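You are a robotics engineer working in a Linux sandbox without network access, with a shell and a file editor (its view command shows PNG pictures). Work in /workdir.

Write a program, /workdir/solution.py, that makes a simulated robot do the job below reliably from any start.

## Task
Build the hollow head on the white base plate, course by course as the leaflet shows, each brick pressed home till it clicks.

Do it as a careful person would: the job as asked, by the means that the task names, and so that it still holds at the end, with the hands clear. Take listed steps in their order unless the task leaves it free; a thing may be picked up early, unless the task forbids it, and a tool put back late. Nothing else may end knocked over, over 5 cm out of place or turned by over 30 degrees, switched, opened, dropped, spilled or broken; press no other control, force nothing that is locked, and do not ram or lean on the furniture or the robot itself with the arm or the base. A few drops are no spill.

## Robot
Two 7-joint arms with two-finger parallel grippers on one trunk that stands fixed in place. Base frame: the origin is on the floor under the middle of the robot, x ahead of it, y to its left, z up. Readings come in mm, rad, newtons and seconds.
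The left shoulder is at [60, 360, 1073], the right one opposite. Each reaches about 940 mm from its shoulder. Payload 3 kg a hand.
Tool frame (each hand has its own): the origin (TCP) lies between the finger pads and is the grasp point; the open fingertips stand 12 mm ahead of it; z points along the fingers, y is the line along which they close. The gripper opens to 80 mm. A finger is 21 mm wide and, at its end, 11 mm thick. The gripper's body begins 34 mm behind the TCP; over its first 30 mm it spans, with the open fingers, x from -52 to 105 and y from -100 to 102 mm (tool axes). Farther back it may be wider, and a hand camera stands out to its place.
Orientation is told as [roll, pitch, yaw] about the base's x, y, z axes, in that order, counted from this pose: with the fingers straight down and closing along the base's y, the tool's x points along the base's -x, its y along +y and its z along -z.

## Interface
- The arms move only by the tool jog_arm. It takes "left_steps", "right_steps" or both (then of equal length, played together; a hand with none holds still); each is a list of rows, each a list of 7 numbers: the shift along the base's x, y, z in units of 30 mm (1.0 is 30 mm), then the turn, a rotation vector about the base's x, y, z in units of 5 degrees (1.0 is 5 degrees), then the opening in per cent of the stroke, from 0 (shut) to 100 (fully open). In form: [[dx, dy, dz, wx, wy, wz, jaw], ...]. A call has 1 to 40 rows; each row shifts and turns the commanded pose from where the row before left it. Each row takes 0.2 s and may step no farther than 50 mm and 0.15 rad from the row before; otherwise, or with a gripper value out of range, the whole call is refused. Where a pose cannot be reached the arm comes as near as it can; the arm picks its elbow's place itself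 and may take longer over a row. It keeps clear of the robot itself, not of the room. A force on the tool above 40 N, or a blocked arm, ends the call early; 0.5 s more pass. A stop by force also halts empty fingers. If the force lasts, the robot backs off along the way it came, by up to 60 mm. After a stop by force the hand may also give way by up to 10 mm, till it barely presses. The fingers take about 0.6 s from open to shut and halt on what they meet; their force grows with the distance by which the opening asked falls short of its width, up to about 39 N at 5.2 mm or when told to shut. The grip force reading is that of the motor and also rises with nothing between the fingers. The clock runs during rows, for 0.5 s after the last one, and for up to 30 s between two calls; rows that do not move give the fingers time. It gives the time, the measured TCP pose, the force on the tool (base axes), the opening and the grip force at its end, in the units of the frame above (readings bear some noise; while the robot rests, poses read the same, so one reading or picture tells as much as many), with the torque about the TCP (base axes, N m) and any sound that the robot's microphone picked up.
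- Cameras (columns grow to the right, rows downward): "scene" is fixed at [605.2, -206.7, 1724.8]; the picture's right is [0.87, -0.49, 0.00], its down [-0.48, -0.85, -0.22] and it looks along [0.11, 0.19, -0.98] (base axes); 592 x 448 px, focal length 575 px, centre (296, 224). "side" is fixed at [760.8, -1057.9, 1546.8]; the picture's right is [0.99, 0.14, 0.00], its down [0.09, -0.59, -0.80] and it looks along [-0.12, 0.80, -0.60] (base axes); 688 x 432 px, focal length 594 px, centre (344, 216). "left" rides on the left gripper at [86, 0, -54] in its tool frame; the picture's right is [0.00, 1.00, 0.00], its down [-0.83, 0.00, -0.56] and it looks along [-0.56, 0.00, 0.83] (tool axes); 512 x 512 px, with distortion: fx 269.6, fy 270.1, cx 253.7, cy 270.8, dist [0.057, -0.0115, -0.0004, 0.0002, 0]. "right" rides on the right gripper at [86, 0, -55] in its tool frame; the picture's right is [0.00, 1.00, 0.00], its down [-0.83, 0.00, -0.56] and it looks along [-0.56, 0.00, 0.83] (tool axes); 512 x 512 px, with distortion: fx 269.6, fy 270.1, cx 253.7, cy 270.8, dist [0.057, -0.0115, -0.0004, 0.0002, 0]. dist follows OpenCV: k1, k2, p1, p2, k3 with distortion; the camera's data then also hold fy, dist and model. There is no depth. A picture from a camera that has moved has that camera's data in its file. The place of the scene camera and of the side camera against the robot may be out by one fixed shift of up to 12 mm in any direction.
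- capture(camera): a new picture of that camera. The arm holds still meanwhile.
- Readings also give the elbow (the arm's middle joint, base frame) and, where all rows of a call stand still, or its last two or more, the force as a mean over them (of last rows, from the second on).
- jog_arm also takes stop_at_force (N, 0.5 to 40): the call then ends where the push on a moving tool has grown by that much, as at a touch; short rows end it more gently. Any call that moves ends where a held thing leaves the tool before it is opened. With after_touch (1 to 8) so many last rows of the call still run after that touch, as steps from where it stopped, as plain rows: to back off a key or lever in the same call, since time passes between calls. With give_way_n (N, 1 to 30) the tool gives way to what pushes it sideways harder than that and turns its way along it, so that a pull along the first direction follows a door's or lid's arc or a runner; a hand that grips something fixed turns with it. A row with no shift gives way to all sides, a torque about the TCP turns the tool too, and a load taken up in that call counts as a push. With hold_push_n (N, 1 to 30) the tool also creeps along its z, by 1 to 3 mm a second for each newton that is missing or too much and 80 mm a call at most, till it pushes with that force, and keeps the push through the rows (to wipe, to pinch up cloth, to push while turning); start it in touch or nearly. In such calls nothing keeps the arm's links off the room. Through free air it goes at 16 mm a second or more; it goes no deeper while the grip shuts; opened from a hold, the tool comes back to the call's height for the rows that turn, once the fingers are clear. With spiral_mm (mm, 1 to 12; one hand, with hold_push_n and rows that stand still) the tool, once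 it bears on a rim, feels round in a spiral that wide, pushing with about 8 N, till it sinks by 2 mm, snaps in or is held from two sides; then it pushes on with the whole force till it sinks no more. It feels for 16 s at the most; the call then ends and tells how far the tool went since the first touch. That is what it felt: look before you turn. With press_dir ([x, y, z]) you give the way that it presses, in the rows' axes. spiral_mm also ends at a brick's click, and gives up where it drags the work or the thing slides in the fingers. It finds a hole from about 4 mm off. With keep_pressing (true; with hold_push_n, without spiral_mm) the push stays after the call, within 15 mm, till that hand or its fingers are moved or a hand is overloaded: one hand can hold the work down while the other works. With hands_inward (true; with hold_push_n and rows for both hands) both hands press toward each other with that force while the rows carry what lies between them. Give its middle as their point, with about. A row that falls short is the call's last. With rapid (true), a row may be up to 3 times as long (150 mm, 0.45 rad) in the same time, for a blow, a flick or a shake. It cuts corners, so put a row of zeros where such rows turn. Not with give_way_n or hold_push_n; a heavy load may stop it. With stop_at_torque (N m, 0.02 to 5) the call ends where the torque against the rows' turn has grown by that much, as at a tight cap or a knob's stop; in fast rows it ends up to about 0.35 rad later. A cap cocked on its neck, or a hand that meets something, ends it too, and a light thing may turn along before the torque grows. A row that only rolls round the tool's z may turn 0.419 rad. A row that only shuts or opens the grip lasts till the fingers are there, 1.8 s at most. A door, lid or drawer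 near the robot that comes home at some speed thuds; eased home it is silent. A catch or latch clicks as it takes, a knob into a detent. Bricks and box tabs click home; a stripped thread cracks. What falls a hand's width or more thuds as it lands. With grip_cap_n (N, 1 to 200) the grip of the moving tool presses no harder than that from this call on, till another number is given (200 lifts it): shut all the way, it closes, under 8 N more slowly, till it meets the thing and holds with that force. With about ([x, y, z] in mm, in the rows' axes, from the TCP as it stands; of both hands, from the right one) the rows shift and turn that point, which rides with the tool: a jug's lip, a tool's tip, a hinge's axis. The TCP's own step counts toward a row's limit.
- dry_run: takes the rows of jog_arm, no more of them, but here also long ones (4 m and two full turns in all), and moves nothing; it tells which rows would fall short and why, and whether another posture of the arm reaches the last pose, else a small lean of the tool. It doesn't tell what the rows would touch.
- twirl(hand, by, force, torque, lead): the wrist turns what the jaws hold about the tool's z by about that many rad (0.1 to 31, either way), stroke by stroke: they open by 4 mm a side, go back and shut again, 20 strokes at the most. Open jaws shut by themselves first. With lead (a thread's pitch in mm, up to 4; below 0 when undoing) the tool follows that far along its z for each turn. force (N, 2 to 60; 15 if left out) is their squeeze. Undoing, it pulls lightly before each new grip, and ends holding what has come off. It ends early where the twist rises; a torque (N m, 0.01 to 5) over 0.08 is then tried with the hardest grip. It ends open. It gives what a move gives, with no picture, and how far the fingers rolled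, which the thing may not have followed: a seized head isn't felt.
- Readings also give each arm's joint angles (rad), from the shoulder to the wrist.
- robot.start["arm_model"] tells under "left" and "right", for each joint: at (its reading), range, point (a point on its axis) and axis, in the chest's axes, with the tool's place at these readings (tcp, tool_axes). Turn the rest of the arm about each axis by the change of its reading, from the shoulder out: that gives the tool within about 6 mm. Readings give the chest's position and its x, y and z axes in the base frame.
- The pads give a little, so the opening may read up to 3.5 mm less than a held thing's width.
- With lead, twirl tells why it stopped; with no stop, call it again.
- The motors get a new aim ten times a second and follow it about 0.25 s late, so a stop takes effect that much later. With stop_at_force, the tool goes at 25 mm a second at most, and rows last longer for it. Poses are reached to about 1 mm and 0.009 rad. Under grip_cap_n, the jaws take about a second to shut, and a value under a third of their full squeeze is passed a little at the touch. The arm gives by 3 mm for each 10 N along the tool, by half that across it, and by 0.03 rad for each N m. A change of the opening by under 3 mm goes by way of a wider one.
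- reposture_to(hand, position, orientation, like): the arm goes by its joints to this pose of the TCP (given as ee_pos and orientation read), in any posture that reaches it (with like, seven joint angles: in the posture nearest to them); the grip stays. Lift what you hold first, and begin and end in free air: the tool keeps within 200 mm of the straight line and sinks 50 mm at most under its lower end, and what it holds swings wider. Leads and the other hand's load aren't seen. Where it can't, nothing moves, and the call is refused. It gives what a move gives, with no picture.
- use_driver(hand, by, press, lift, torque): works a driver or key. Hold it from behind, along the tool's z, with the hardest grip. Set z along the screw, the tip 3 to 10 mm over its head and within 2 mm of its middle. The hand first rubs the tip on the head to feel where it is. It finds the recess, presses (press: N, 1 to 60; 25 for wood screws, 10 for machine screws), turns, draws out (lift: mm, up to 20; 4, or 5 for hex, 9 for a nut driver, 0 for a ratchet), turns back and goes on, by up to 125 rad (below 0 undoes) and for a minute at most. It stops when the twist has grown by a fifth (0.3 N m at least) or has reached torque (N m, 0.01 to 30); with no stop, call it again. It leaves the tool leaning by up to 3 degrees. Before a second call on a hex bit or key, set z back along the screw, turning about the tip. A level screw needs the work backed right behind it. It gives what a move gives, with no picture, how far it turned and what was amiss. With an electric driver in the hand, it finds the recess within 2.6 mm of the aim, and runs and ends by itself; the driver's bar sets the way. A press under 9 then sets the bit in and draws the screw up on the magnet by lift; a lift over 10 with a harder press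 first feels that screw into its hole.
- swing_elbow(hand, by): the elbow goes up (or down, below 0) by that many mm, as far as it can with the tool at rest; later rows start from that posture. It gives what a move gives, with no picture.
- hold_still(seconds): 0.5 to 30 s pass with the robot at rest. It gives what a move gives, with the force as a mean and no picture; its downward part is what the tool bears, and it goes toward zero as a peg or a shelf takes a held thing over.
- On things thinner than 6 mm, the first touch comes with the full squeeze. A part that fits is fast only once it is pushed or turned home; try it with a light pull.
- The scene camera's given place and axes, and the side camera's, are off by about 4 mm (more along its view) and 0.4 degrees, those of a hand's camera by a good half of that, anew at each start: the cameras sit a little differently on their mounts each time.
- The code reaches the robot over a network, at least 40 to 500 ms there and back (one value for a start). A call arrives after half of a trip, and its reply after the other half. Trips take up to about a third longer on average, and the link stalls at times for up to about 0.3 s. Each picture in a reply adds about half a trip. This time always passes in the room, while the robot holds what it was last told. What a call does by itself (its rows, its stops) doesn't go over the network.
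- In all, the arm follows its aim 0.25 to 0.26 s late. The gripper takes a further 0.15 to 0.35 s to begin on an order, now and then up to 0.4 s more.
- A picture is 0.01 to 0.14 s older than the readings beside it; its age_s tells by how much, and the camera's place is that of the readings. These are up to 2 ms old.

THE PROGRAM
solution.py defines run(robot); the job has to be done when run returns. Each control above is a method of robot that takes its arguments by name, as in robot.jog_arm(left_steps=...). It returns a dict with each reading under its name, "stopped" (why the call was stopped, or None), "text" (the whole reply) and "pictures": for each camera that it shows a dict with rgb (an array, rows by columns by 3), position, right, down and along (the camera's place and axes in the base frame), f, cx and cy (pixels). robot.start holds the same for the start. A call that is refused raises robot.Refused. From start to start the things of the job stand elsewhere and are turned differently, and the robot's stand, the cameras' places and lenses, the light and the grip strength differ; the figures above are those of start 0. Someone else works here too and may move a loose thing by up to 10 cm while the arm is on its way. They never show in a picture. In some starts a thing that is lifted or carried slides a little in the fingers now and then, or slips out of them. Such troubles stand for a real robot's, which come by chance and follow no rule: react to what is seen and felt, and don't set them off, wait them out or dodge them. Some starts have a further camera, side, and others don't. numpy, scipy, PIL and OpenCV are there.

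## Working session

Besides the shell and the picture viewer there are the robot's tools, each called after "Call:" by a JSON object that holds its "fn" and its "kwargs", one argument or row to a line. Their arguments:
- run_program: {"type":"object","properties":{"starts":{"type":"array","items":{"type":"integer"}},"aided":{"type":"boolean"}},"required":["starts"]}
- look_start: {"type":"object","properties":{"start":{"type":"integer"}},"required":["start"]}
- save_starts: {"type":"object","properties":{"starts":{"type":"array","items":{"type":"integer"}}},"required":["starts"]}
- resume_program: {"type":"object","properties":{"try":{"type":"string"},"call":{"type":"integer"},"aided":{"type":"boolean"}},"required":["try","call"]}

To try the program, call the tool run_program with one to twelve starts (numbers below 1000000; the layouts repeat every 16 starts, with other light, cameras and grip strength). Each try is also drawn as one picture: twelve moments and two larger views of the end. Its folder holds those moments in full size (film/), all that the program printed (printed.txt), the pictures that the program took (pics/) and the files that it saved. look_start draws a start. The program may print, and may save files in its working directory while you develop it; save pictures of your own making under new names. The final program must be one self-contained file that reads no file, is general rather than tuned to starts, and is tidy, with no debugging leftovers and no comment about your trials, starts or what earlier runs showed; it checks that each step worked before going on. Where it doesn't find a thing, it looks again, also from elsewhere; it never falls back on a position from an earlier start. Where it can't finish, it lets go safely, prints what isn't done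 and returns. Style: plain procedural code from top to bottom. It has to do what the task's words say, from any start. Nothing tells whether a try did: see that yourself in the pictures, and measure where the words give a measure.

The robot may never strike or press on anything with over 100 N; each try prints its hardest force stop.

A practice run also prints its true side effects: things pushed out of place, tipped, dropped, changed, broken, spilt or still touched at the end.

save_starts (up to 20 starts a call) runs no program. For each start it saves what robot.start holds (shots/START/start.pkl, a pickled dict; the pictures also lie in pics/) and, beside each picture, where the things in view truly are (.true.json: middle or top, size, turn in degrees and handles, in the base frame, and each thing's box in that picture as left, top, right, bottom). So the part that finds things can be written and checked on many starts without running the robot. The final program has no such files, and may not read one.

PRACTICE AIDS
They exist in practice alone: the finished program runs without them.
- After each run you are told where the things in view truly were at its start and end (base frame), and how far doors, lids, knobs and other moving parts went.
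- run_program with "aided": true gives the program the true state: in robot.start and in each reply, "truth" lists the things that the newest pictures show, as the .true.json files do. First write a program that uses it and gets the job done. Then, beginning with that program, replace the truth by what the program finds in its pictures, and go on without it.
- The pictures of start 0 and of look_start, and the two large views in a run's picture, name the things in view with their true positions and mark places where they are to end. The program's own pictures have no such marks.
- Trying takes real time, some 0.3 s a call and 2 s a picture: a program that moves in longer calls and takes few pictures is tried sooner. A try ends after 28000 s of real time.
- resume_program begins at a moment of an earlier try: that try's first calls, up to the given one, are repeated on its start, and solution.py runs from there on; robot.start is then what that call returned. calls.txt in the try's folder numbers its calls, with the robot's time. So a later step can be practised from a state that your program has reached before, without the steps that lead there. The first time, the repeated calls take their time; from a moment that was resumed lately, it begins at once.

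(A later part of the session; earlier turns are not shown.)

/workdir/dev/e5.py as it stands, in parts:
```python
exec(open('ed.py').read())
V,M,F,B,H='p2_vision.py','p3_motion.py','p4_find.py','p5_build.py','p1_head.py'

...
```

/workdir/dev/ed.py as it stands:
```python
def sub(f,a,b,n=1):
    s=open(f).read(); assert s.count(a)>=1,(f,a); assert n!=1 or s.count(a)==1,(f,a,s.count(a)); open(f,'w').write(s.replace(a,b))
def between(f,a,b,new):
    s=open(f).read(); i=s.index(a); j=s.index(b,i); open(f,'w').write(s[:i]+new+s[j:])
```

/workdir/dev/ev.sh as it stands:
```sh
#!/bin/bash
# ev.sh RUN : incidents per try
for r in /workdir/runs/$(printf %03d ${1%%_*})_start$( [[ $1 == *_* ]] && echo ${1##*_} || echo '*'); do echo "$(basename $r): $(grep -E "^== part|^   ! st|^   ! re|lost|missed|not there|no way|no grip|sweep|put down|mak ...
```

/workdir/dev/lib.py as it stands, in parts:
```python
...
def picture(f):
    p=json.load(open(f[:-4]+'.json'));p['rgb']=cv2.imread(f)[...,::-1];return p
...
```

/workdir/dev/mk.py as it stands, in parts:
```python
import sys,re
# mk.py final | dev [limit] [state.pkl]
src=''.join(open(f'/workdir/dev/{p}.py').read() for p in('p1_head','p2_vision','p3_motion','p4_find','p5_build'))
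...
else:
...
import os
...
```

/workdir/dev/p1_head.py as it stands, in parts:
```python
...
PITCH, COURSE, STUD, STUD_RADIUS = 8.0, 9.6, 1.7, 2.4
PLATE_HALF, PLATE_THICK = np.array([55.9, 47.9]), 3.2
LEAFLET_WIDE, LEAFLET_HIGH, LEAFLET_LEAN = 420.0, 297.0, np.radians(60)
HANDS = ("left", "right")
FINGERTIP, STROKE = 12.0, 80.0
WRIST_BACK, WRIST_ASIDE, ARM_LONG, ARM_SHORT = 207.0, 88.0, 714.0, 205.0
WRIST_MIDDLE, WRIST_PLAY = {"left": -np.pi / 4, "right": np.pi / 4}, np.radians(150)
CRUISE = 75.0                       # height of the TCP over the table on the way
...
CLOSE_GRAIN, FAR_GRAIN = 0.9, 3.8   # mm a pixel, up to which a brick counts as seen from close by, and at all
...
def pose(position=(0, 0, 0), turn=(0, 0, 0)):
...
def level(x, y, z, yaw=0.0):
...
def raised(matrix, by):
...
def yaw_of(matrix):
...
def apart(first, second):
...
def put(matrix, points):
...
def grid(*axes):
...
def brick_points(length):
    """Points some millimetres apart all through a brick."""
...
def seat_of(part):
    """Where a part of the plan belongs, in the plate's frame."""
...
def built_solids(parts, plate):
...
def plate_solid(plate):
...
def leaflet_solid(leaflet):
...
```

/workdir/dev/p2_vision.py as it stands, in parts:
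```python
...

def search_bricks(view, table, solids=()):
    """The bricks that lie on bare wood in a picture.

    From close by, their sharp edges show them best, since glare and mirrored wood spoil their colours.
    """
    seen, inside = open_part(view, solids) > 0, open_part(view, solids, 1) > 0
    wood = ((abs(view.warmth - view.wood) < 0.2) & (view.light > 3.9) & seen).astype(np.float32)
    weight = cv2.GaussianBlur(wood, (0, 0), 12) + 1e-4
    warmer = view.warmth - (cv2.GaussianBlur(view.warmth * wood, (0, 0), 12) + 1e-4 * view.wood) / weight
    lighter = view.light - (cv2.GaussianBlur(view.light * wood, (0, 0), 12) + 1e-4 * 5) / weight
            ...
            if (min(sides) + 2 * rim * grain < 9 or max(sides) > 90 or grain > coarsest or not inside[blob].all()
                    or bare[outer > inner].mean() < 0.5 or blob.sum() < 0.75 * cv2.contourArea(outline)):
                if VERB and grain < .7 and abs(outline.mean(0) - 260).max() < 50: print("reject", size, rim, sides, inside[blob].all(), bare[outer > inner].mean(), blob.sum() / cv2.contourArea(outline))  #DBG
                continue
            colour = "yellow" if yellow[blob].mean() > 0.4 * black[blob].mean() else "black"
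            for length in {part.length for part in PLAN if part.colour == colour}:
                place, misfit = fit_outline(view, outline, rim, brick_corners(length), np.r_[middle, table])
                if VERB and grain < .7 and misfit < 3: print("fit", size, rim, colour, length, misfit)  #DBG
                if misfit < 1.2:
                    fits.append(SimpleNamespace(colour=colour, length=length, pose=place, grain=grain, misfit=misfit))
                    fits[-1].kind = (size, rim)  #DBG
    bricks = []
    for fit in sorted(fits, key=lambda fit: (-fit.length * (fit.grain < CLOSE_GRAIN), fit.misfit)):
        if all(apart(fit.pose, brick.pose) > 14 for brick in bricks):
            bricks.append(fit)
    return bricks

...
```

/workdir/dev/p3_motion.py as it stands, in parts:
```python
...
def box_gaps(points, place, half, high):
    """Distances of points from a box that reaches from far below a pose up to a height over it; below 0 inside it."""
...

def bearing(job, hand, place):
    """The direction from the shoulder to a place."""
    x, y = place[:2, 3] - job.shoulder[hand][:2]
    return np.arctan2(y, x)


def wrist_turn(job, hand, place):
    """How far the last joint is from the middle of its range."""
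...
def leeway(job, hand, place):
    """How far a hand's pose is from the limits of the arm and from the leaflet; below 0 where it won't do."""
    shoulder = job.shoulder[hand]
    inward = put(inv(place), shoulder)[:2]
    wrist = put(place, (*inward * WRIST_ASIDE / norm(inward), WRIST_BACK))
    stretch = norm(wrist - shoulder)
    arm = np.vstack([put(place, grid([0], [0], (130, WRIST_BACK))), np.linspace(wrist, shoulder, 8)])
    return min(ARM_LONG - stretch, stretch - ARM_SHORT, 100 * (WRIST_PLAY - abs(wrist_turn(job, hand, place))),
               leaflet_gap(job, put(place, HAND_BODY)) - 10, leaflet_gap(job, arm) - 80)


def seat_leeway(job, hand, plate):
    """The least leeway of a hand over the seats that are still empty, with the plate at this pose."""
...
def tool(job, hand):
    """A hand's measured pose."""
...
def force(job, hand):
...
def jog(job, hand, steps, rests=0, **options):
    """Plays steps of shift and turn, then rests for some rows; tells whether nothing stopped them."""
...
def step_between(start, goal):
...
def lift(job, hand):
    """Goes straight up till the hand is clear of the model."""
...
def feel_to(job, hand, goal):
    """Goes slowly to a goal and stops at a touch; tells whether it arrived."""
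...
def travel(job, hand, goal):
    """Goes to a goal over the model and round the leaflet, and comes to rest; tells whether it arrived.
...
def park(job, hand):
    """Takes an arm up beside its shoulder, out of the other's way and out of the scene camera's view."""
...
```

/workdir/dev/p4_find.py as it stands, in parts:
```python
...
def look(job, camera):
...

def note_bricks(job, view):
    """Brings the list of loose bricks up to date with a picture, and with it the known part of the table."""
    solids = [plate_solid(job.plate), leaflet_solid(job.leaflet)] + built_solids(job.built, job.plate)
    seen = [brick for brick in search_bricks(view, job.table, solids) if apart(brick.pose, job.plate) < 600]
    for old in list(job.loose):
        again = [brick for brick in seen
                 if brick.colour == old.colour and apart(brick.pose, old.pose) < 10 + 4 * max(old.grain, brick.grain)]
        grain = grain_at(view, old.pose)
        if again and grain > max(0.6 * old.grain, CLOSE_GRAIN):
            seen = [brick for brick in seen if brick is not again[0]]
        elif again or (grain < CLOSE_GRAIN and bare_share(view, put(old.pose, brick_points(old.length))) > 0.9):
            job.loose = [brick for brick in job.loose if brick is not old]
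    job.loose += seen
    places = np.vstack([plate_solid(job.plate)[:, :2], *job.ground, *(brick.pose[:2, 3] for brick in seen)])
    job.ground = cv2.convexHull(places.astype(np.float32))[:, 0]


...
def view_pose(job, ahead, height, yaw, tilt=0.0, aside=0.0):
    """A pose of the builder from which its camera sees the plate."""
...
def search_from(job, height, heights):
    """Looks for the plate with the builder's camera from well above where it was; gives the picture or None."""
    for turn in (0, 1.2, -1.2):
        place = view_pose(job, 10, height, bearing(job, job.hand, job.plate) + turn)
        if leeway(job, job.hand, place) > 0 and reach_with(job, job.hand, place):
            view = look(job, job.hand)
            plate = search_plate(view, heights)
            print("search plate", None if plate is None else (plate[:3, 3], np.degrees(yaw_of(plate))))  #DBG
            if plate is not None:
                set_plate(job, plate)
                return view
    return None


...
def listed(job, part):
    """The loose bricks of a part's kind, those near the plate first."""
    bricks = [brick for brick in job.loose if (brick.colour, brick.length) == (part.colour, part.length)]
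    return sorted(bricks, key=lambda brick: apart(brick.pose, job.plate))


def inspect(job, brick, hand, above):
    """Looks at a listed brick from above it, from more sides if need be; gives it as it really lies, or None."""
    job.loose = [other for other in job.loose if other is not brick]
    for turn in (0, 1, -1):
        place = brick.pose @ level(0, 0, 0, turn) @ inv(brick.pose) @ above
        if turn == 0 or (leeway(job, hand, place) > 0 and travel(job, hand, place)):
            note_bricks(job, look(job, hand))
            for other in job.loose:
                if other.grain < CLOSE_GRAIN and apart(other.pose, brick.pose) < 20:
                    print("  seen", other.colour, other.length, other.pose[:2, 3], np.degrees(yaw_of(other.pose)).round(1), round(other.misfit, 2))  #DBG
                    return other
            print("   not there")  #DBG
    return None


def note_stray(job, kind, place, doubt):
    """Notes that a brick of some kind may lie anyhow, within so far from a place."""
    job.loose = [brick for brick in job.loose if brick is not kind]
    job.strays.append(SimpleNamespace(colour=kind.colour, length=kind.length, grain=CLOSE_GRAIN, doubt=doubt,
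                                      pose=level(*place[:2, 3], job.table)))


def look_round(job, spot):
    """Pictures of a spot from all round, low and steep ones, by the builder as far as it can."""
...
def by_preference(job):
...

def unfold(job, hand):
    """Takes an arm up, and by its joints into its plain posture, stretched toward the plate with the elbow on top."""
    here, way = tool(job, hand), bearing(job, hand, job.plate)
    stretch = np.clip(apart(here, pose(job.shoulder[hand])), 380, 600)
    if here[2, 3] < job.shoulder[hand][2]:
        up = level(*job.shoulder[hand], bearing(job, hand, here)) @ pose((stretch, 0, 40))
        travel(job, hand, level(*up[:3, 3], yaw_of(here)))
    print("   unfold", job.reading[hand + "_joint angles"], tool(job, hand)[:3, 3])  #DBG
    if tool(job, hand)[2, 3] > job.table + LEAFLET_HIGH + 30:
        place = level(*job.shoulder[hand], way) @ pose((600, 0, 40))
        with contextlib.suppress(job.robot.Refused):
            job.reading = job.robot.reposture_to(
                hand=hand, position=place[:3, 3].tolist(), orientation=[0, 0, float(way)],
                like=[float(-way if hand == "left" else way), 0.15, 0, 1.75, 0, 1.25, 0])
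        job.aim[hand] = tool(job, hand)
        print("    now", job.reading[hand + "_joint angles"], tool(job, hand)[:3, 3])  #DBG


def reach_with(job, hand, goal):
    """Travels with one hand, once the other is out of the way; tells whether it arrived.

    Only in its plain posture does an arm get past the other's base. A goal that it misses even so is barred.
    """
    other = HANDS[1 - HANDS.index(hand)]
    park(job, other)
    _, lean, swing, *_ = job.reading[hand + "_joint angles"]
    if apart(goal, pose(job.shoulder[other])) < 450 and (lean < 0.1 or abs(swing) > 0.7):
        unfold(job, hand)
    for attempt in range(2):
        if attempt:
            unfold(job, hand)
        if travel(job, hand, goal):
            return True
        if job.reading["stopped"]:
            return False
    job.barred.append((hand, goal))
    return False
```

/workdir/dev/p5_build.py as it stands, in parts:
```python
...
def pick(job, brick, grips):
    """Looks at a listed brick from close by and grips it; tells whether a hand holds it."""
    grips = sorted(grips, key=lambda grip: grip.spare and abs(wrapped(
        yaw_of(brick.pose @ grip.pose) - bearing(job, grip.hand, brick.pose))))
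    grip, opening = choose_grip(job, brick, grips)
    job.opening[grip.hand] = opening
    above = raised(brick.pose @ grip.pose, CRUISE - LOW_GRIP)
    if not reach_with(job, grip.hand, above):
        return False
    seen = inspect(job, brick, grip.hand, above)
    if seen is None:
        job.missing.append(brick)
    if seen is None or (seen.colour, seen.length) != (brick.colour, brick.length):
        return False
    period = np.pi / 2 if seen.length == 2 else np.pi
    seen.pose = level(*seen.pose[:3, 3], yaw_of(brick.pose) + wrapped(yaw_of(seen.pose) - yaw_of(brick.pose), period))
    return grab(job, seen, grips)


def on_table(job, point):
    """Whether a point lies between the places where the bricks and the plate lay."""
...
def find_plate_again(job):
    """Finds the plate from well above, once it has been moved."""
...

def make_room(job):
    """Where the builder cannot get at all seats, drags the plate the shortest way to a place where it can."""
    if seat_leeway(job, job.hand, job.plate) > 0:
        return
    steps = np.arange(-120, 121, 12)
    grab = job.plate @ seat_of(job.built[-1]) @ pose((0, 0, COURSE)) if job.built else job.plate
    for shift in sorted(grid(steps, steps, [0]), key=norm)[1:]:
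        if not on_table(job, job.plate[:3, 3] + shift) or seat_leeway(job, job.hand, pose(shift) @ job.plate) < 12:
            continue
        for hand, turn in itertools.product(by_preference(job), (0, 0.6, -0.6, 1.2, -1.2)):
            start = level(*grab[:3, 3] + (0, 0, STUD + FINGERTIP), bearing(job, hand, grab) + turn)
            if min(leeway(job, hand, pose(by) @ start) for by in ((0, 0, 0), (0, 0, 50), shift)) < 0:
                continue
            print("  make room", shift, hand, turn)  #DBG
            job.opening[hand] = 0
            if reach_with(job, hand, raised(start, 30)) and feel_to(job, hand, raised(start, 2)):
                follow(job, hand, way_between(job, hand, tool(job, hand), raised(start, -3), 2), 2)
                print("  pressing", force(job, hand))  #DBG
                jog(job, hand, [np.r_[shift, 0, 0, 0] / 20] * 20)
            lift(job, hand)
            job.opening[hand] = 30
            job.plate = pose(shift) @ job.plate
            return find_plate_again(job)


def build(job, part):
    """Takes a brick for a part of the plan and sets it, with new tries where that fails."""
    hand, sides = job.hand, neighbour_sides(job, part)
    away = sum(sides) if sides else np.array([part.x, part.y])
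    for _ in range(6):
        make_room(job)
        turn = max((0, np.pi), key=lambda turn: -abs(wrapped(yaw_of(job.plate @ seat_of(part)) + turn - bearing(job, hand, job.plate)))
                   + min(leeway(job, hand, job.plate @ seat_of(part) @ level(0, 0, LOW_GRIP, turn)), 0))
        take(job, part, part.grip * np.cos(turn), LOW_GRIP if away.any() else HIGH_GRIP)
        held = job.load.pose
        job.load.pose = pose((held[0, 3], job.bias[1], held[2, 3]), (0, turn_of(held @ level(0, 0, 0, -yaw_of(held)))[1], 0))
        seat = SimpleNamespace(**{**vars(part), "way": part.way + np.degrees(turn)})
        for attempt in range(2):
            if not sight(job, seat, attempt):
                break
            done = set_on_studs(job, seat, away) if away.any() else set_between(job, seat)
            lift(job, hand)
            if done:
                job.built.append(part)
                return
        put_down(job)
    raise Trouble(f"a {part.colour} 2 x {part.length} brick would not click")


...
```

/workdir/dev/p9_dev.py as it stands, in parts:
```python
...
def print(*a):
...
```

```bash
cd /workdir/dev; mkdir -p old/r28; cp p*.py old/r28/; cat ed.py; cat > e1.py <<'E'
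exec(open('ed.py').read())
sub('p1_head.py','''WRIST_MIDDLE, WRIST_PLAY''','''BASE_ROOM = 265.0                   # how far a low hand has to keep from the axis of the other arm's base
WRIST_MIDDLE, WRIST_PLAY''')
sub('p3_motion.py','''def bearing(job, hand, place):''','''def other_hand(hand):
    return HANDS[1 - HANDS.index(hand)]


def bearing(job, hand, place):''')
sub('p3_motion.py','''    """How far a hand's pose is from the limits of the arm and from the leaflet; below 0 where it won't do."""''',
'''    """How far a hand's pose is from the arm's limits, the other arm and the leaflet; below 0 where it won't do."""''')
sub('p3_motion.py','''    return min(ARM_LONG - stretch, stretch - ARM_SHORT, 100 * (WRIST_PLAY - abs(wrist_turn(job, hand, place))),
''','''    base_room = BASE_ROOM + 0.2 * max(place[2, 3] - job.table - CRUISE, 0)
    return min(ARM_LONG - stretch, stretch - ARM_SHORT, 100 * (WRIST_PLAY - abs(wrist_turn(job, hand, place))),
               apart(place, pose(job.shoulder[other_hand(hand)])) - base_room,
''')
sub('p4_find.py','''    for turn in (0, 1.2, -1.2):
        place = view_pose(job, 10, height, bearing(job, job.hand, job.plate) + turn)
        if leeway(job, job.hand, place) > 0 and reach_with(job, job.hand, place):
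''','''    for turn, aside in ((0, 0), (0, 70), (0, -70), (1.2, 0), (-1.2, 0)):
        place = view_pose(job, 10, height, bearing(job, job.hand, job.plate) + turn, aside=aside)
        if leeway(job, job.hand, place) > 0 and reach_with(job, job.hand, place):
''')
between('p4_find.py','def unfold(job, hand):','    for attempt in range(2):','''def unfold(job, hand):
    """Stretches an arm out high over the table, and takes it by its joints into its plain posture, elbow on top."""
    side = 1 if hand == "left" else -1
    way = float(bearing(job, hand, job.plate) + 0.35 * side)
    place = level(*job.shoulder[hand], way) @ pose((600, 0, 40))
    print("   unfold", job.reading[hand + "_joint angles"], tool(job, hand)[:3, 3])  #DBG
    travel(job, hand, place)
    if tool(job, hand)[2, 3] > job.table + LEAFLET_HIGH + 30:
        print("    via", job.reading[hand + "_joint angles"], tool(job, hand)[:3, 3])  #DBG
        with contextlib.suppress(job.robot.Refused):
            job.reading = job.robot.reposture_to(hand=hand, position=place[:3, 3].tolist(), orientation=[0, 0, way],
                                                 like=[-side * way, 0.15, 0, 1.75, 0, 1.25, 0])
        job.aim[hand] = tool(job, hand)
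        print("    now", job.reading[hand + "_joint angles"], tool(job, hand)[:3, 3])  #DBG


def reach_with(job, hand, goal):
    """Travels with one hand, once the other is out of the way; tells whether it arrived.

    Only in its plain posture does an arm get past the other's base. A goal that it misses even so is barred.
    """
    park(job, other_hand(hand))
    _, lean, swing, *_ = job.reading[hand + "_joint angles"]
    if apart(goal, pose(job.shoulder[other_hand(hand)])) < 420 and (lean < 0.1 or abs(swing) > 2):
        unfold(job, hand)
''')
# close looks
sub('p2_vision.py','def search_bricks(view, table, solids=()):\n    """The bricks that lie on bare wood in a picture.','def search_bricks(view, table, solids, tolerance=1.2):\n    """The bricks that lie on bare wood in a picture, their outlines matched to so many pixels.')
sub('p2_vision.py','if misfit < 1.2:','if misfit < tolerance:')
sub('p4_find.py','''def note_bricks(job, view):
    """Brings the list of loose bricks up to date with a picture, and with it the known part of the table."""
    solids = [plate_solid(job.plate), leaflet_solid(job.leaflet)] + built_solids(job.built, job.plate)
    seen = [brick for brick in search_bricks(view, job.table, solids) if apart(brick.pose, job.plate) < 600]
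''','''def standing_solids(job):
    return [plate_solid(job.plate), leaflet_solid(job.leaflet)] + built_solids(job.built, job.plate)


def same_kind(first, second):
    return (first.colour, first.length) == (second.colour, second.length)


def note_bricks(job, view):
    """Brings the list of loose bricks up to date with a picture, and with it the known part of the table."""
    seen = [brick for brick in search_bricks(view, job.table, standing_solids(job)) if apart(brick.pose, job.plate) < 600]
''')
sub('p4_find.py','''    bricks = [brick for brick in job.loose if (brick.colour, brick.length) == (part.colour, part.length)]
    return sorted(bricks, key=lambda brick: apart(brick.pose, job.plate))
''','''    return sorted((brick for brick in job.loose if same_kind(brick, part)), key=lambda brick: apart(brick.pose, job.plate))
''')
between('p4_find.py','def inspect(job, brick, hand, above):','def note_stray(','''def inspect(job, brick, hand, above):
    """Looks at a listed brick from above it, from more sides if need be; gives it as it really lies, or None.

    Where shadows spoil its outline in all pictures, a rougher match with the listed kind will do.
    """
    job.loose, views = [other for other in job.loose if other is not brick], []
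    for turn, ahead in ((0, 0), (1, 0), (-1, 0), (0.5, -30), (-0.5, -30), (0, 25), (0, -45)):
        place = brick.pose @ level(0, 0, 0, turn) @ inv(brick.pose) @ above @ pose((ahead, 0, 0))
        if not views or (len(views) < 4 and leeway(job, hand, place) > 0 and travel(job, hand, place)):
            views.append(look(job, hand))
            note_bricks(job, views[-1])
            for other in job.loose:
                if other.grain < CLOSE_GRAIN and apart(other.pose, brick.pose) < 20:
                    print("  seen", other.colour, other.length, other.pose[:2, 3], np.degrees(yaw_of(other.pose)).round(1), round(other.misfit, 2))  #DBG
                    return other
            print("   not there")  #DBG
    rough = [other for view in views for other in search_bricks(view, job.table, standing_solids(job), 2.0)
             if same_kind(other, brick) and apart(other.pose, brick.pose) < 20]
    print("   rough", [(other.pose[:2, 3], np.degrees(yaw_of(other.pose)).round(1), round(other.misfit, 2)) for other in rough])  #DBG
    return min(rough, key=lambda other: other.misfit, default=None)


''')
sub('p5_build.py','''    if seen is None:
        job.missing.append(brick)
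    if seen is None or (seen.colour, seen.length) != (brick.colour, brick.length):
        return False
''','''    if seen is None and any(apart(brick.pose, other.pose) < 20 for other in job.missing):
        note_stray(job, brick, brick.pose, 20)
    elif seen is None:
        job.missing.append(brick)
    if seen is None or not same_kind(seen, brick):
        return False
''')
between('p5_build.py','def make_room(job):','def build(job, part):','''def better_shift(job):
    """The shift of the plate that best brings all seats into the builder's reach: short and past the loose bricks."""
    points = np.vstack([put(brick.pose, brick_points(brick.length)) for brick in job.loose] + [np.zeros(3)])

    def worth(shift):
        plate = pose(shift) @ job.plate
        room = box_gaps(points, plate, PLATE_HALF, COURSE).min()
        spare = seat_leeway(job, job.hand, plate)
        return min(spare, 25) + 3 * min(spare - 5, 0) + 0.5 * min(room, 15) - 0.2 * norm(shift) - 20 * (norm(shift) > 45)

    steps = np.arange(-110, 111, 11)
    return max((shift for shift in grid(steps, steps, [0]) if on_table(job, job.plate[:3, 3] + shift)), key=worth)


def make_room(job):
    """Where the builder cannot get at all seats, shut fingertips press on the model and drag the plate a little way."""
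    if seat_leeway(job, job.hand, job.plate) > 0:
        return
    shift = better_shift(job)
    top = job.plate @ seat_of(job.built[-1]) @ pose((0, 0, COURSE)) if job.built else job.plate
    for hand, turn in itertools.product(by_preference(job), (0, 0.6, -0.6, 1.2, -1.2)):
        start = level(*top[:3, 3] + (0, 0, STUD + FINGERTIP), bearing(job, hand, top) + turn)
        if min(leeway(job, hand, pose(by) @ start) for by in ((0, 0, 0), (0, 0, 50), shift)) > -20:
            print("  make room", shift, hand, turn)  #DBG
            job.opening[hand] = 0
            if reach_with(job, hand, raised(start, 30)) and feel_to(job, hand, raised(start, 2)):
                jog(job, hand, [np.zeros(6)] * 8 + [np.r_[shift, 0, 0, 0] / 20] * 20, hold_push_n=6)
                print("  dragged", force(job, hand), step_between(start, tool(job, hand)), job.reading["text"][:200])  #DBG
                job.aim[hand] = tool(job, hand)
                job.plate = pose((*step_between(start, job.aim[hand])[:2], 0)) @ job.plate
            lift(job, hand)
            job.opening[hand] = 30
            find_plate_again(job)
            return


''')
E
python3 e1.py && python3 mk.py dev && cat > z3.py <<'E'
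exec(open('/workdir/dev/lib.py').read())
import time
job=SimpleNamespace(**pickle.load(open('/workdir/runs/028_start141/state0.pkl','rb')))
t=time.time();s=better_shift(job);print(s,seat_leeway(job,'left',job.plate),seat_leeway(job,'left',pose(s)@job.plate),time.time()-t)
E
python3 z3.py; python3 z1.py | cut -c1-150; sed -n '/^def reach_with/,$p' p4_find.py
```

```text
def sub(f,a,b,n=1):
    s=open(f).read(); assert s.count(a)>=1,(f,a); assert n!=1 or s.count(a)==1,(f,a,s.count(a)); open(f,'w').write(s.replace(a,b))
def between(f,a,b,new):
    s=open(f).read(); i=s.index(a); j=s.index(b,i); open(f,'w').write(s[:i]+new+s[j:])
1617 lines
[33.  0.  0.] -16.739118472370848 16.05025116652712 8.273923397064209
13 028_start141 left [ 335.56 -324.52] {'left': (738, -17), 'right': (278, -37)} leaflet [-118. -216.]
      (0, 0) {'left': (738, -17), 'right': (278, -37)} near bricks [22, 38, 60]
      (24, 0) {'left': (747, 7), 'right': (302, -14)} near bricks [21, 34, 43]
      (36, 0) {'left': (752, 18), 'right': (313, -3)} near bricks [12, 34, 42]
      (48, 0) {'left': (757, 13), 'right': (325, 9)} near bricks [4, 26, 40]
      (36, 24) {'left': (730, 23), 'right': (317, 1)} near bricks [-5, 25, 29]
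      (36, 30) {'left': (725, 24), 'right': (318, 2)} near bricks [-9, 21, 25]
      (24, 36) {'left': (715, 13), 'right': (308, -8)} near bricks [2, 8, 30]
      (0, 48) {'left': (694, -7), 'right': (288, -27)} near bricks [-17, 28, 33]
11 028_start123 left [602.31  27.76] {'left': (636, 61), 'right': (667, 68)} leaflet [ 160. -184.]
8 028_start120 right [654.28 -64.79] {'left': (730, 4), 'right': (664, 4)} leaflet [-108. -115.]
3 028_start115 right [541.23 -13.93] {'left': (609, 133), 'right': (593, 131)} leaflet [  44. -265.]
0 028_start112 right [636.54 -99.69] {'left': (737, 32), 'right': (633, 136)} leaflet [ -18. -316.]
15 028_start111 left [569.6   83.45] {'left': (580, 135), 'right': (676, 93)} leaflet [   4. -325.]
14 028_start110 right [560.74 -37.61] {'left': (640, 88), 'right': (595, 89)} leaflet [ -30. -211.]
9 028_start105 left [659.28 126.57] {'left': (643, 81), 'right': (772, -2)} leaflet [  66. -210.]
2 027_start114 left [675.84 110.93] {'left': (664, 106), 'right': (775, -5)} leaflet [-146. -259.]
1 027_start113 right [573.79 -11.39] {'left': (634, 124), 'right': (621, 112)} leaflet [-132. -344.]
12 027_start108 left [598.74  47.08] {'left': (623, 107), 'right': (675, 94)} leaflet [  12. -237.]
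10 027_start106 right [591.43 -85.38] {'left': (693, 78), 'right': (598, 108)} leaflet [ -82. -241.]
7 027_start103 right [552.12  -0.2 ] {'left': (610, 98), 'right': (610, 100)} leaflet [  60. -226.]
6 027_start102 right [552.03 -12.13] {'left': (617, 78), 'right': (603, 69)} leaflet [ -58. -189.]
5 027_start101 right [524.56 -44.8 ] {'left': (616, 118), 'right': (561, 119)} leaflet [  96. -247.]
4 027_start100 left [512.25 102.77] {'left': (520, 126), 'right': (647, 122)} leaflet [-116. -289.]
def reach_with(job, hand, goal):
    """Travels with one hand, once the other is out of the way; tells whether it arrived.

    Only in its plain posture does an arm get past the other's base. A goal that it misses even so is barred.
    """
    park(job, other_hand(hand))
    _, lean, swing, *_ = job.reading[hand + "_joint angles"]
    if apart(goal, pose(job.shoulder[other_hand(hand)])) < 420 and (lean < 0.1 or abs(swing) > 2):
        unfold(job, hand)
    for attempt in range(2):
        if attempt:
            unfold(job, hand)
        if travel(job, hand, goal):
            return True
        if job.reading["stopped"]:
            return False
    job.barred.append((hand, goal))
    return False
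```

```bash
cd /workdir/dev; python3 - <<'E'
exec(open('ed.py').read())
sub('p5_build.py','''    if seat_leeway(job, job.hand, job.plate) > 0:
        return
    shift = better_shift(job)
''','''    shift = np.zeros(3) if seat_leeway(job, job.hand, job.plate) > 0 else better_shift(job)
    if not shift.any():
        return
''')
E
python3 mk.py dev
```

```text
1617 lines
```

Call:
{"fn": "run_program", "kwargs": {
  "starts": [109,125,141,157,110,126,136,139],
  "aided": true
}}

```text
start 109: the program ran to its end; ended at 1434 s after 700 calls; force stops 0; side effects: none; picture: runs/029_start109/film.png
truly, at the start (base frame, mm): white base plate middle [336.0, -324.0, 742.0], turned 135.0 degrees; black two-by-four brick middle [433.0, -635.0, 746.0], turned -172.0 degrees; yellow two-by-four brick middle [475.0, -113.0, 746.0], turned -11.0 degrees; black two-by-four brick middle [352.0, -564.0, 746.0], turned -46.0 degrees; black two-by-four brick middle [438.0, -572.0, 746.0], turned -40.0 degrees; black two-by-six brick middle [576.0, -191.0, 746.0], turned -30.0 degrees; black two-by-six brick middle [470.0, -392.0, 746.0], turned -77.0 degrees; black two-by-six brick middle [525.0, -84.0, 746.0], turned 113.0 degrees; black two-by-six brick middle [393.0, -507.0, 746.0], turned -51.0 degrees; black two-by-four brick middle [463.0, -527.0, 746.0], turned -171.0 degrees; black two-by-four brick middle [398.0, -197.0, 746.0], turned -66.0 degrees; black two-by-four brick middle [501.0, -172.0, 746.0], turned -79.0 degrees; yellow two-by-two brick middle [295.0, -176.0, 746.0], turned -85.0 degrees; black two-by-two brick middle [351.0, -59.0, 746.0], turned -67.0 degrees; yellow two-by-two brick middle [341.0, -471.0, 746.0], turned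 73.0 degrees; black two-by-four brick middle [404.0, -111.0, 746.0], turned -88.0 degrees
truly, at the end (base frame, mm): white base plate middle [360.0, -320.0, 742.0], turned 134.0 degrees; black two-by-four brick middle [377.0, -303.0, 778.0], turned -46.0 degrees; yellow two-by-four brick middle [342.0, -337.0, 749.0], turned -45.0 degrees; black two-by-four brick middle [376.0, -337.0, 768.0], turned -135.0 degrees; black two-by-four brick middle [342.0, -337.0, 778.0], turned -45.0 degrees; black two-by-six brick middle [371.0, -343.0, 758.0], turned -135.0 degrees; black two-by-six brick middle [382.0, -309.0, 758.0], turned -46.0 degrees; black two-by-six brick middle [337.0, -331.0, 758.0], turned 135.0 degrees; black two-by-six brick middle [348.0, -297.0, 758.0], turned -136.0 degrees; black two-by-four brick middle [343.0, -303.0, 768.0], turned -135.0 degrees; black two-by-four brick middle [377.0, -303.0, 749.0], turned -46.0 degrees; black two-by-four brick middle [343.0, -303.0, 749.0], turned -136.0 degrees; yellow two-by-two brick middle [331.0, -326.0, 768.0], turned -135.0 degrees; black two-by-two brick middle [342.0, -337.0, 768.0], turned -45.0 degrees; yellow two-by-two brick middle [354.0, -348.0, 768.0], turned 45.0 degrees; black two-by-four brick middle [376.0, -337.0, 749.0], turned -136.0 degrees
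18 of 18 bricks are pressed home.

start 125: the program ran to its end; ended at 1240 s after 651 calls; force stops 0; side effects: none; picture: runs/029_start125/film.png
truly, at the start (base frame, mm): white base plate middle [335.0, -325.0, 742.0], turned 135.0 degrees; black two-by-four brick middle [433.0, -635.0, 746.0], turned -172.0 degrees; yellow two-by-four brick middle [475.0, -114.0, 746.0], turned -11.0 degrees; black two-by-four brick middle [351.0, -564.0, 746.0], turned -46.0 degrees; black two-by-four brick middle [438.0, -572.0, 746.0], turned -40.0 degrees; black two-by-six brick middle [576.0, -192.0, 746.0], turned -30.0 degrees; black two-by-six brick middle [469.0, -392.0, 746.0], turned -77.0 degrees; black two-by-six brick middle [525.0, -84.0, 746.0], turned 113.0 degrees; black two-by-six brick middle [392.0, -507.0, 746.0], turned -51.0 degrees; black two-by-four brick middle [463.0, -527.0, 746.0], turned -171.0 degrees; black two-by-four brick middle [398.0, -197.0, 746.0], turned -66.0 degrees; black two-by-four brick middle [501.0, -172.0, 746.0], turned -79.0 degrees; yellow two-by-two brick middle [295.0, -176.0, 746.0], turned -86.0 degrees; black two-by-two brick middle [351.0, -59.0, 746.0], turned -67.0 degrees; yellow two-by-two brick middle [341.0, -472.0, 746.0], turned 73.0 degrees; black two-by-four brick middle [404.0, -111.0, 746.0], turned -88.0 degrees
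truly, at the end (base frame, mm): white base plate middle [361.0, -316.0, 742.0], turned 136.0 degrees; black two-by-four brick middle [377.0, -299.0, 778.0], turned -44.0 degrees; yellow two-by-four brick middle [344.0, -334.0, 749.0], turned -44.0 degrees; black two-by-four brick middle [378.0, -333.0, 768.0], turned -134.0 degrees; black two-by-four brick middle [344.0, -334.0, 778.0], turned -44.0 degrees; black two-by-six brick middle [372.0, -339.0, 758.0], turned -134.0 degrees; black two-by-six brick middle [383.0, -305.0, 758.0], turned -44.0 degrees; black two-by-six brick middle [338.0, -328.0, 758.0], turned 136.0 degrees; black two-by-six brick middle [349.0, -294.0, 758.0], turned -134.0 degrees; black two-by-four brick middle [344.0, -300.0, 768.0], turned -134.0 degrees; black two-by-four brick middle [377.0, -299.0, 749.0], turned -44.0 degrees; black two-by-four brick middle [343.0, -300.0, 749.0], turned -134.0 degrees; yellow two-by-two brick middle [333.0, -323.0, 768.0], turned -134.0 degrees; black two-by-two brick middle [344.0, -334.0, 768.0], turned -44.0 degrees; yellow two-by-two brick middle [356.0, -345.0, 768.0], turned 46.0 degrees; black two-by-four brick middle [378.0, -333.0, 749.0], turned -134.0 degrees
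18 of 18 bricks are pressed home.

start 141: the program ran to its end; ended at 1381 s after 649 calls; force stops 0; side effects: none; picture: runs/029_start141/film.png
truly, at the start (base frame, mm): white base plate middle [336.0, -324.0, 742.0], turned 135.0 degrees; black two-by-four brick middle [433.0, -635.0, 746.0], turned -172.0 degrees; yellow two-by-four brick middle [475.0, -113.0, 746.0], turned -11.0 degrees; black two-by-four brick middle [352.0, -564.0, 746.0], turned -46.0 degrees; black two-by-four brick middle [438.0, -572.0, 746.0], turned -40.0 degrees; black two-by-six brick middle [576.0, -191.0, 746.0], turned -30.0 degrees; black two-by-six brick middle [470.0, -392.0, 746.0], turned -77.0 degrees; black two-by-six brick middle [525.0, -84.0, 746.0], turned 113.0 degrees; black two-by-six brick middle [393.0, -507.0, 746.0], turned -51.0 degrees; black two-by-four brick middle [463.0, -527.0, 746.0], turned -171.0 degrees; black two-by-four brick middle [398.0, -197.0, 746.0], turned -66.0 degrees; black two-by-four brick middle [501.0, -172.0, 746.0], turned -79.0 degrees; yellow two-by-two brick middle [295.0, -176.0, 746.0], turned -85.0 degrees; black two-by-two brick middle [351.0, -59.0, 746.0], turned -67.0 degrees; yellow two-by-two brick middle [341.0, -471.0, 746.0], turned 73.0 degrees; black two-by-four brick middle [404.0, -111.0, 746.0], turned -88.0 degrees
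truly, at the end (base frame, mm): white base plate middle [365.0, -326.0, 742.0], turned 135.0 degrees; black two-by-four brick middle [382.0, -309.0, 778.0], turned -45.0 degrees; yellow two-by-four brick middle [348.0, -343.0, 749.0], turned -45.0 degrees; black two-by-four brick middle [382.0, -343.0, 768.0], turned -135.0 degrees; black two-by-four brick middle [348.0, -343.0, 778.0], turned -45.0 degrees; black two-by-six brick middle [376.0, -349.0, 758.0], turned -135.0 degrees; black two-by-six brick middle [388.0, -315.0, 758.0], turned -45.0 degrees; black two-by-six brick middle [343.0, -337.0, 758.0], turned 135.0 degrees; black two-by-six brick middle [354.0, -303.0, 758.0], turned -135.0 degrees; black two-by-four brick middle [348.0, -309.0, 768.0], turned -136.0 degrees; black two-by-four brick middle [382.0, -309.0, 749.0], turned -45.0 degrees; black two-by-four brick middle [348.0, -309.0, 749.0], turned -135.0 degrees; yellow two-by-two brick middle [337.0, -331.0, 768.0], turned -135.0 degrees; black two-by-two brick middle [348.0, -343.0, 768.0], turned -45.0 degrees; yellow two-by-two brick middle [359.0, -354.0, 768.0], turned 45.0 degrees; black two-by-four brick middle [382.0, -343.0, 749.0], turned -135.0 degrees
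18 of 18 bricks are pressed home.

start 157: the program ran to its end; ended at 1201 s after 588 calls; force stops 1, the hardest at 40 N; side effects: none; picture: runs/029_start157/film.png
truly, at the start (base frame, mm): white base plate middle [336.0, -324.0, 742.0], turned 135.0 degrees; black two-by-four brick middle [433.0, -635.0, 746.0], turned -172.0 degrees; yellow two-by-four brick middle [475.0, -113.0, 746.0], turned -11.0 degrees; black two-by-four brick middle [352.0, -564.0, 746.0], turned -46.0 degrees; black two-by-four brick middle [438.0, -572.0, 746.0], turned -40.0 degrees; black two-by-six brick middle [576.0, -191.0, 746.0], turned -30.0 degrees; black two-by-six brick middle [470.0, -392.0, 746.0], turned -77.0 degrees; black two-by-six brick middle [525.0, -84.0, 746.0], turned 113.0 degrees; black two-by-six brick middle [393.0, -507.0, 746.0], turned -51.0 degrees; black two-by-four brick middle [463.0, -527.0, 746.0], turned -171.0 degrees; black two-by-four brick middle [398.0, -197.0, 746.0], turned -66.0 degrees; black two-by-four brick middle [501.0, -172.0, 746.0], turned -79.0 degrees; yellow two-by-two brick middle [295.0, -176.0, 746.0], turned -85.0 degrees; black two-by-two brick middle [351.0, -59.0, 746.0], turned -67.0 degrees; yellow two-by-two brick middle [341.0, -471.0, 746.0], turned 73.0 degrees; black two-by-four brick middle [404.0, -111.0, 746.0], turned -88.0 degrees
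truly, at the end (base frame, mm): white base plate middle [361.0, -320.0, 742.0], turned 133.0 degrees; black two-by-four brick middle [379.0, -303.0, 778.0], turned -47.0 degrees; yellow two-by-four brick middle [344.0, -336.0, 749.0], turned -47.0 degrees; black two-by-four brick middle [378.0, -337.0, 768.0], turned -137.0 degrees; black two-by-four brick middle [344.0, -336.0, 778.0], turned -47.0 degrees; black two-by-six brick middle [372.0, -343.0, 758.0], turned -137.0 degrees; black two-by-six brick middle [384.0, -309.0, 758.0], turned -47.0 degrees; black two-by-six brick middle [338.0, -330.0, 758.0], turned 133.0 degrees; black two-by-six brick middle [351.0, -297.0, 758.0], turned -137.0 degrees; black two-by-four brick middle [345.0, -302.0, 768.0], turned -137.0 degrees; black two-by-four brick middle [379.0, -303.0, 749.0], turned -47.0 degrees; black two-by-four brick middle [345.0, -302.0, 749.0], turned -137.0 degrees; yellow two-by-two brick middle [333.0, -324.0, 768.0], turned -137.0 degrees; black two-by-two brick middle [344.0, -336.0, 768.0], turned -47.0 degrees; yellow two-by-two brick middle [354.0, -348.0, 768.0], turned 43.0 degrees; black two-by-four brick middle [378.0, -337.0, 749.0], turned -137.0 degrees
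18 of 18 bricks are pressed home.

start 110: the program ran to its end; ended at 929 s after 582 calls; force stops 3, the hardest at 40 N; side effects: none; picture: runs/029_start110/film.png
truly, at the start (base frame, mm): white base plate middle [561.0, -38.0, 742.0], turned -38.0 degrees; black two-by-four brick middle [652.0, -130.0, 746.0], turned -137.0 degrees; yellow two-by-four brick middle [457.0, 219.0, 746.0], turned -65.0 degrees; black two-by-four brick middle [694.0, -159.0, 746.0], turned -171.0 degrees; black two-by-four brick middle [802.0, -132.0, 746.0], turned -36.0 degrees; black two-by-six brick middle [502.0, 248.0, 746.0], turned -41.0 degrees; black two-by-six brick middle [707.0, -32.0, 746.0], turned -19.0 degrees; black two-by-six brick middle [376.0, 229.0, 746.0], turned 44.0 degrees; black two-by-six brick middle [589.0, -154.0, 746.0], turned -128.0 degrees; black two-by-four brick middle [752.0, -161.0, 746.0], turned -121.0 degrees; black two-by-four brick middle [565.0, 77.0, 746.0], turned -39.0 degrees; black two-by-four brick middle [590.0, 153.0, 746.0], turned -72.0 degrees; yellow two-by-two brick middle [440.0, 157.0, 746.0], turned 127.0 degrees; black two-by-two brick middle [386.0, 189.0, 746.0], turned 2.0 degrees; yellow two-by-two brick middle [681.0, 28.0, 746.0], turned -2.0 degrees; black two-by-four brick middle [450.0, 104.0, 746.0], turned -52.0 degrees
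truly, at the end (base frame, mm): white base plate middle [555.0, -40.0, 742.0], turned -41.0 degrees; black two-by-four brick middle [537.0, -25.0, 749.0], turned -131.0 degrees; yellow two-by-four brick middle [540.0, -59.0, 749.0], turned 139.0 degrees; black two-by-four brick middle [574.0, -56.0, 749.0], turned -131.0 degrees; black two-by-four brick middle [540.0, -59.0, 778.0], turned -41.0 degrees; black two-by-six brick middle [568.0, -62.0, 758.0], turned -131.0 degrees; black two-by-six brick middle [577.0, -27.0, 758.0], turned -41.0 degrees; black two-by-six brick middle [542.0, -19.0, 758.0], turned 49.0 degrees; black two-by-six brick middle [534.0, -53.0, 758.0], turned 139.0 degrees; black two-by-four brick middle [537.0, -25.0, 768.0], turned -131.0 degrees; black two-by-four brick middle [571.0, -22.0, 749.0], turned -41.0 degrees; black two-by-four brick middle [571.0, -22.0, 778.0], turned 139.0 degrees; yellow two-by-two brick middle [528.0, -48.0, 768.0], turned 139.0 degrees; black two-by-two brick middle [540.0, -59.0, 768.0], turned -131.0 degrees; yellow two-by-two brick middle [552.0, -69.0, 768.0], turned -41.0 degrees; black two-by-four brick middle [571.0, -22.0, 768.0], turned 139.0 degrees
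18 of 18 bricks are pressed home.

start 126: the program ran to its end; ended at 948 s after 544 calls; force stops 0; side effects: none; picture: runs/029_start126/film.png
truly, at the start (base frame, mm): white base plate middle [561.0, -38.0, 742.0], turned -38.0 degrees; black two-by-four brick middle [652.0, -130.0, 746.0], turned -137.0 degrees; yellow two-by-four brick middle [457.0, 219.0, 746.0], turned -65.0 degrees; black two-by-four brick middle [694.0, -159.0, 746.0], turned -171.0 degrees; black two-by-four brick middle [802.0, -132.0, 746.0], turned -36.0 degrees; black two-by-six brick middle [502.0, 248.0, 746.0], turned -41.0 degrees; black two-by-six brick middle [707.0, -32.0, 746.0], turned -19.0 degrees; black two-by-six brick middle [376.0, 229.0, 746.0], turned 44.0 degrees; black two-by-six brick middle [589.0, -154.0, 746.0], turned -128.0 degrees; black two-by-four brick middle [752.0, -161.0, 746.0], turned -121.0 degrees; black two-by-four brick middle [565.0, 77.0, 746.0], turned -39.0 degrees; black two-by-four brick middle [590.0, 153.0, 746.0], turned -72.0 degrees; yellow two-by-two brick middle [440.0, 157.0, 746.0], turned 127.0 degrees; black two-by-two brick middle [386.0, 189.0, 746.0], turned 2.0 degrees; yellow two-by-two brick middle [681.0, 28.0, 746.0], turned -2.0 degrees; black two-by-four brick middle [450.0, 104.0, 746.0], turned -52.0 degrees
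truly, at the end (base frame, mm): white base plate middle [556.0, -35.0, 742.0], turned -40.0 degrees; black two-by-four brick middle [538.0, -20.0, 749.0], turned -130.0 degrees; yellow two-by-four brick middle [541.0, -53.0, 749.0], turned 140.0 degrees; black two-by-four brick middle [574.0, -50.0, 749.0], turned -130.0 degrees; black two-by-four brick middle [541.0, -53.0, 778.0], turned -40.0 degrees; black two-by-six brick middle [569.0, -56.0, 758.0], turned -130.0 degrees; black two-by-six brick middle [578.0, -22.0, 758.0], turned -40.0 degrees; black two-by-six brick middle [543.0, -13.0, 758.0], turned 50.0 degrees; black two-by-six brick middle [535.0, -48.0, 758.0], turned 140.0 degrees; black two-by-four brick middle [538.0, -20.0, 768.0], turned -130.0 degrees; black two-by-four brick middle [571.0, -17.0, 749.0], turned -40.0 degrees; black two-by-four brick middle [571.0, -17.0, 778.0], turned 140.0 degrees; yellow two-by-two brick middle [528.0, -43.0, 768.0], turned 140.0 degrees; black two-by-two brick middle [541.0, -53.0, 768.0], turned -130.0 degrees; yellow two-by-two brick middle [553.0, -64.0, 768.0], turned -40.0 degrees; black two-by-four brick middle [571.0, -17.0, 768.0], turned 140.0 degrees
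18 of 18 bricks are pressed home.

start 136: the program ran to its end; ended at 1118 s after 612 calls; force stops 0; side effects: none; picture: runs/029_start136/film.png
truly, at the start (base frame, mm): white base plate middle [654.0, -65.0, 742.0], turned -54.0 degrees; black two-by-four brick middle [746.0, -252.0, 746.0], turned 140.0 degrees; yellow two-by-four brick middle [503.0, 127.0, 746.0], turned 83.0 degrees; black two-by-four brick middle [730.0, -208.0, 746.0], turned 51.0 degrees; black two-by-four brick middle [804.0, -265.0, 746.0], turned 170.0 degrees; black two-by-six brick middle [568.0, 148.0, 746.0], turned 28.0 degrees; black two-by-six brick middle [727.0, -139.0, 746.0], turned 68.0 degrees; black two-by-six brick middle [554.0, 241.0, 746.0], turned -57.0 degrees; black two-by-six brick middle [674.0, -232.0, 746.0], turned -177.0 degrees; black two-by-four brick middle [816.0, -177.0, 746.0], turned 130.0 degrees; black two-by-four brick middle [501.0, -24.0, 746.0], turned -29.0 degrees; black two-by-four brick middle [585.0, 77.0, 746.0], turned -171.0 degrees; yellow two-by-two brick middle [525.0, 80.0, 746.0], turned -44.0 degrees; black two-by-two brick middle [507.0, 202.0, 746.0], turned -82.0 degrees; yellow two-by-two brick middle [785.0, -113.0, 746.0], turned -38.0 degrees; black two-by-four brick middle [525.0, 12.0, 746.0], turned -45.0 degrees
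truly, at the end (base frame, mm): white base plate middle [649.0, -64.0, 742.0], turned -56.0 degrees; black two-by-four brick middle [636.0, -45.0, 768.0], turned -145.0 degrees; yellow two-by-four brick middle [630.0, -78.0, 749.0], turned -56.0 degrees; black two-by-four brick middle [663.0, -84.0, 749.0], turned 34.0 degrees; black two-by-four brick middle [630.0, -78.0, 778.0], turned 125.0 degrees; black two-by-six brick middle [656.0, -89.0, 758.0], turned 34.0 degrees; black two-by-six brick middle [625.0, -71.0, 758.0], turned -55.0 degrees; black two-by-six brick middle [642.0, -40.0, 758.0], turned -145.0 degrees; black two-by-six brick middle [674.0, -57.0, 758.0], turned 124.0 degrees; black two-by-four brick middle [669.0, -51.0, 768.0], turned 124.0 degrees; black two-by-four brick middle [636.0, -45.0, 749.0], turned 34.0 degrees; black two-by-four brick middle [669.0, -51.0, 778.0], turned 124.0 degrees; yellow two-by-two brick middle [639.0, -91.0, 768.0], turned -56.0 degrees; black two-by-two brick middle [630.0, -78.0, 768.0], turned -145.0 degrees; yellow two-by-two brick middle [620.0, -65.0, 768.0], turned -55.0 degrees; black two-by-four brick middle [669.0, -51.0, 749.0], turned -56.0 degrees
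18 of 18 bricks are pressed home.

start 139: the program ran to its end; ended at 992 s after 615 calls; force stops 1, the hardest at 40 N; side effects: none; picture: runs/029_start139/film.png
truly, at the start (base frame, mm): white base plate middle [602.0, 28.0, 742.0], turned 165.0 degrees; black two-by-four brick middle [661.0, -249.0, 746.0], turned -30.0 degrees; yellow two-by-four brick middle [360.0, 275.0, 746.0], turned -50.0 degrees; black two-by-four brick middle [704.0, -202.0, 746.0], turned -53.0 degrees; black two-by-four brick middle [727.0, -27.0, 746.0], turned 120.0 degrees; black two-by-six brick middle [521.0, 186.0, 746.0], turned 107.0 degrees; black two-by-six brick middle [649.0, -98.0, 746.0], turned -41.0 degrees; black two-by-six brick middle [454.0, 330.0, 746.0], turned 169.0 degrees; black two-by-six brick middle [585.0, -166.0, 746.0], turned -31.0 degrees; black two-by-four brick middle [766.0, -81.0, 746.0], turned 46.0 degrees; black two-by-four brick middle [407.0, 9.0, 746.0], turned -178.0 degrees; black two-by-four brick middle [468.0, 219.0, 746.0], turned -53.0 degrees; yellow two-by-two brick middle [404.0, 72.0, 746.0], turned 109.0 degrees; black two-by-two brick middle [423.0, 196.0, 746.0], turned 26.0 degrees; yellow two-by-two brick middle [614.0, -123.0, 746.0], turned -138.0 degrees; black two-by-four brick middle [327.0, 113.0, 746.0], turned 27.0 degrees
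truly, at the end (base frame, mm): white base plate middle [597.0, 38.0, 742.0], turned 170.0 degrees; black two-by-four brick middle [592.0, 14.0, 778.0], turned -10.0 degrees; yellow two-by-four brick middle [592.0, 14.0, 749.0], turned -10.0 degrees; black two-by-four brick middle [620.0, 34.0, 768.0], turned -100.0 degrees; black two-by-four brick middle [601.0, 61.0, 749.0], turned 170.0 degrees; black two-by-six brick middle [609.0, 60.0, 758.0], turned 170.0 degrees; black two-by-six brick middle [585.0, 16.0, 758.0], turned -10.0 degrees; black two-by-six brick middle [619.0, 26.0, 758.0], turned 80.0 degrees; black two-by-six brick middle [574.0, 50.0, 758.0], turned -100.0 degrees; black two-by-four brick middle [573.0, 42.0, 768.0], turned -100.0 degrees; black two-by-four brick middle [573.0, 42.0, 749.0], turned 80.0 degrees; black two-by-four brick middle [620.0, 34.0, 749.0], turned -100.0 degrees; yellow two-by-two brick middle [608.0, 11.0, 768.0], turned 80.0 degrees; black two-by-two brick middle [592.0, 14.0, 768.0], turned 80.0 degrees; yellow two-by-two brick middle [577.0, 17.0, 768.0], turned 170.0 degrees; black two-by-four brick middle [601.0, 61.0, 768.0], turned -10.0 degrees
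18 of 18 bricks are pressed home.
```

```bash
cd /workdir; dev/ev.sh 29; grep -E "make room|dragged|rough" runs/029*/dbg.txt | cut -c1-260; cp -r dev/p*.py /tmp/; mkdir -p dev/old/r29; cp dev/p*.py dev/old/r29/
```

```text
029_start109: U [0]   make room [33.  0.  0.] left 0 U [5] put U [6] put U [7] put [9] put touch U [10] put U [12] put U [14] put U [15] put U [17] 18 of 18 bricks are pressed home. 
029_start110: [6] F40c [10] F40c [12] put [14] F40c [15] gone put [17] 18 of 18 bricks are pressed home. 
029_start125: U [0]   make room [33.  0.  0.] left 0 U [5] put U [6] put U [7] put [9] put U [10] put U [12] put U [14] put U [15] put U [17] 18 of 18 bricks are pressed home. 
029_start126: [0] U [7] put [12] put [15] gone put [17] 18 of 18 bricks are pressed home. 
029_start136: [0] gone gone gone gone [7] put [15] put [16] touch put [17] 18 of 18 bricks are pressed home. 
029_start139: [0]   sweep [9] put [10] put [14] put [15] gone gone gone   sweep put F40 [17] 18 of 18 bricks are pressed home. 
029_start141: U [0]   make room [33.  0.  0.] left 0 U gone gone gone gone [5] put U [6] put U [7] put [9] put U [10] put U [12] put U [14] put U [15] put touch U [17] 18 of 18 bricks are pressed home. 
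029_start157: U [0]   make room [33.  0.  0.] left 0 U [5] put U F40c [6] put U [7] put [9] put U [10] put U [12] put U [14] put U [15] put U [17] 18 of 18 bricks are pressed home. 
runs/029_start109/dbg.txt:  make room [33.  0.  0.] left 0
runs/029_start109/dbg.txt:  dragged [-2.2 -0.2  4.6] [31.16 -1.36 -0.6  -0.    0.   -0.  ] t: 109.2
runs/029_start125/dbg.txt:  make room [33.  0.  0.] left 0
runs/029_start125/dbg.txt:  dragged [-2.4 -0.5  6.7] [32.72 -1.51 -0.02 -0.    0.    0.  ] t: 101.4
runs/029_start136/dbg.txt:   rough []
runs/029_start139/dbg.txt:   rough []
runs/029_start141/dbg.txt:  make room [33.  0.  0.] left 0
runs/029_start141/dbg.txt:  dragged [-1.7 -0.8  6.3] [31.94 -1.12  0.21  0.   -0.   -0.  ] t: 112.8
runs/029_start141/dbg.txt:   rough []
runs/029_start157/dbg.txt:  make room [33.  0.  0.] left 0
runs/029_start157/dbg.txt:  dragged [-2.3 -0.2  5.9] [30.52 -1.58  0.32 -0.   -0.   -0.  ] t: 100.6
```

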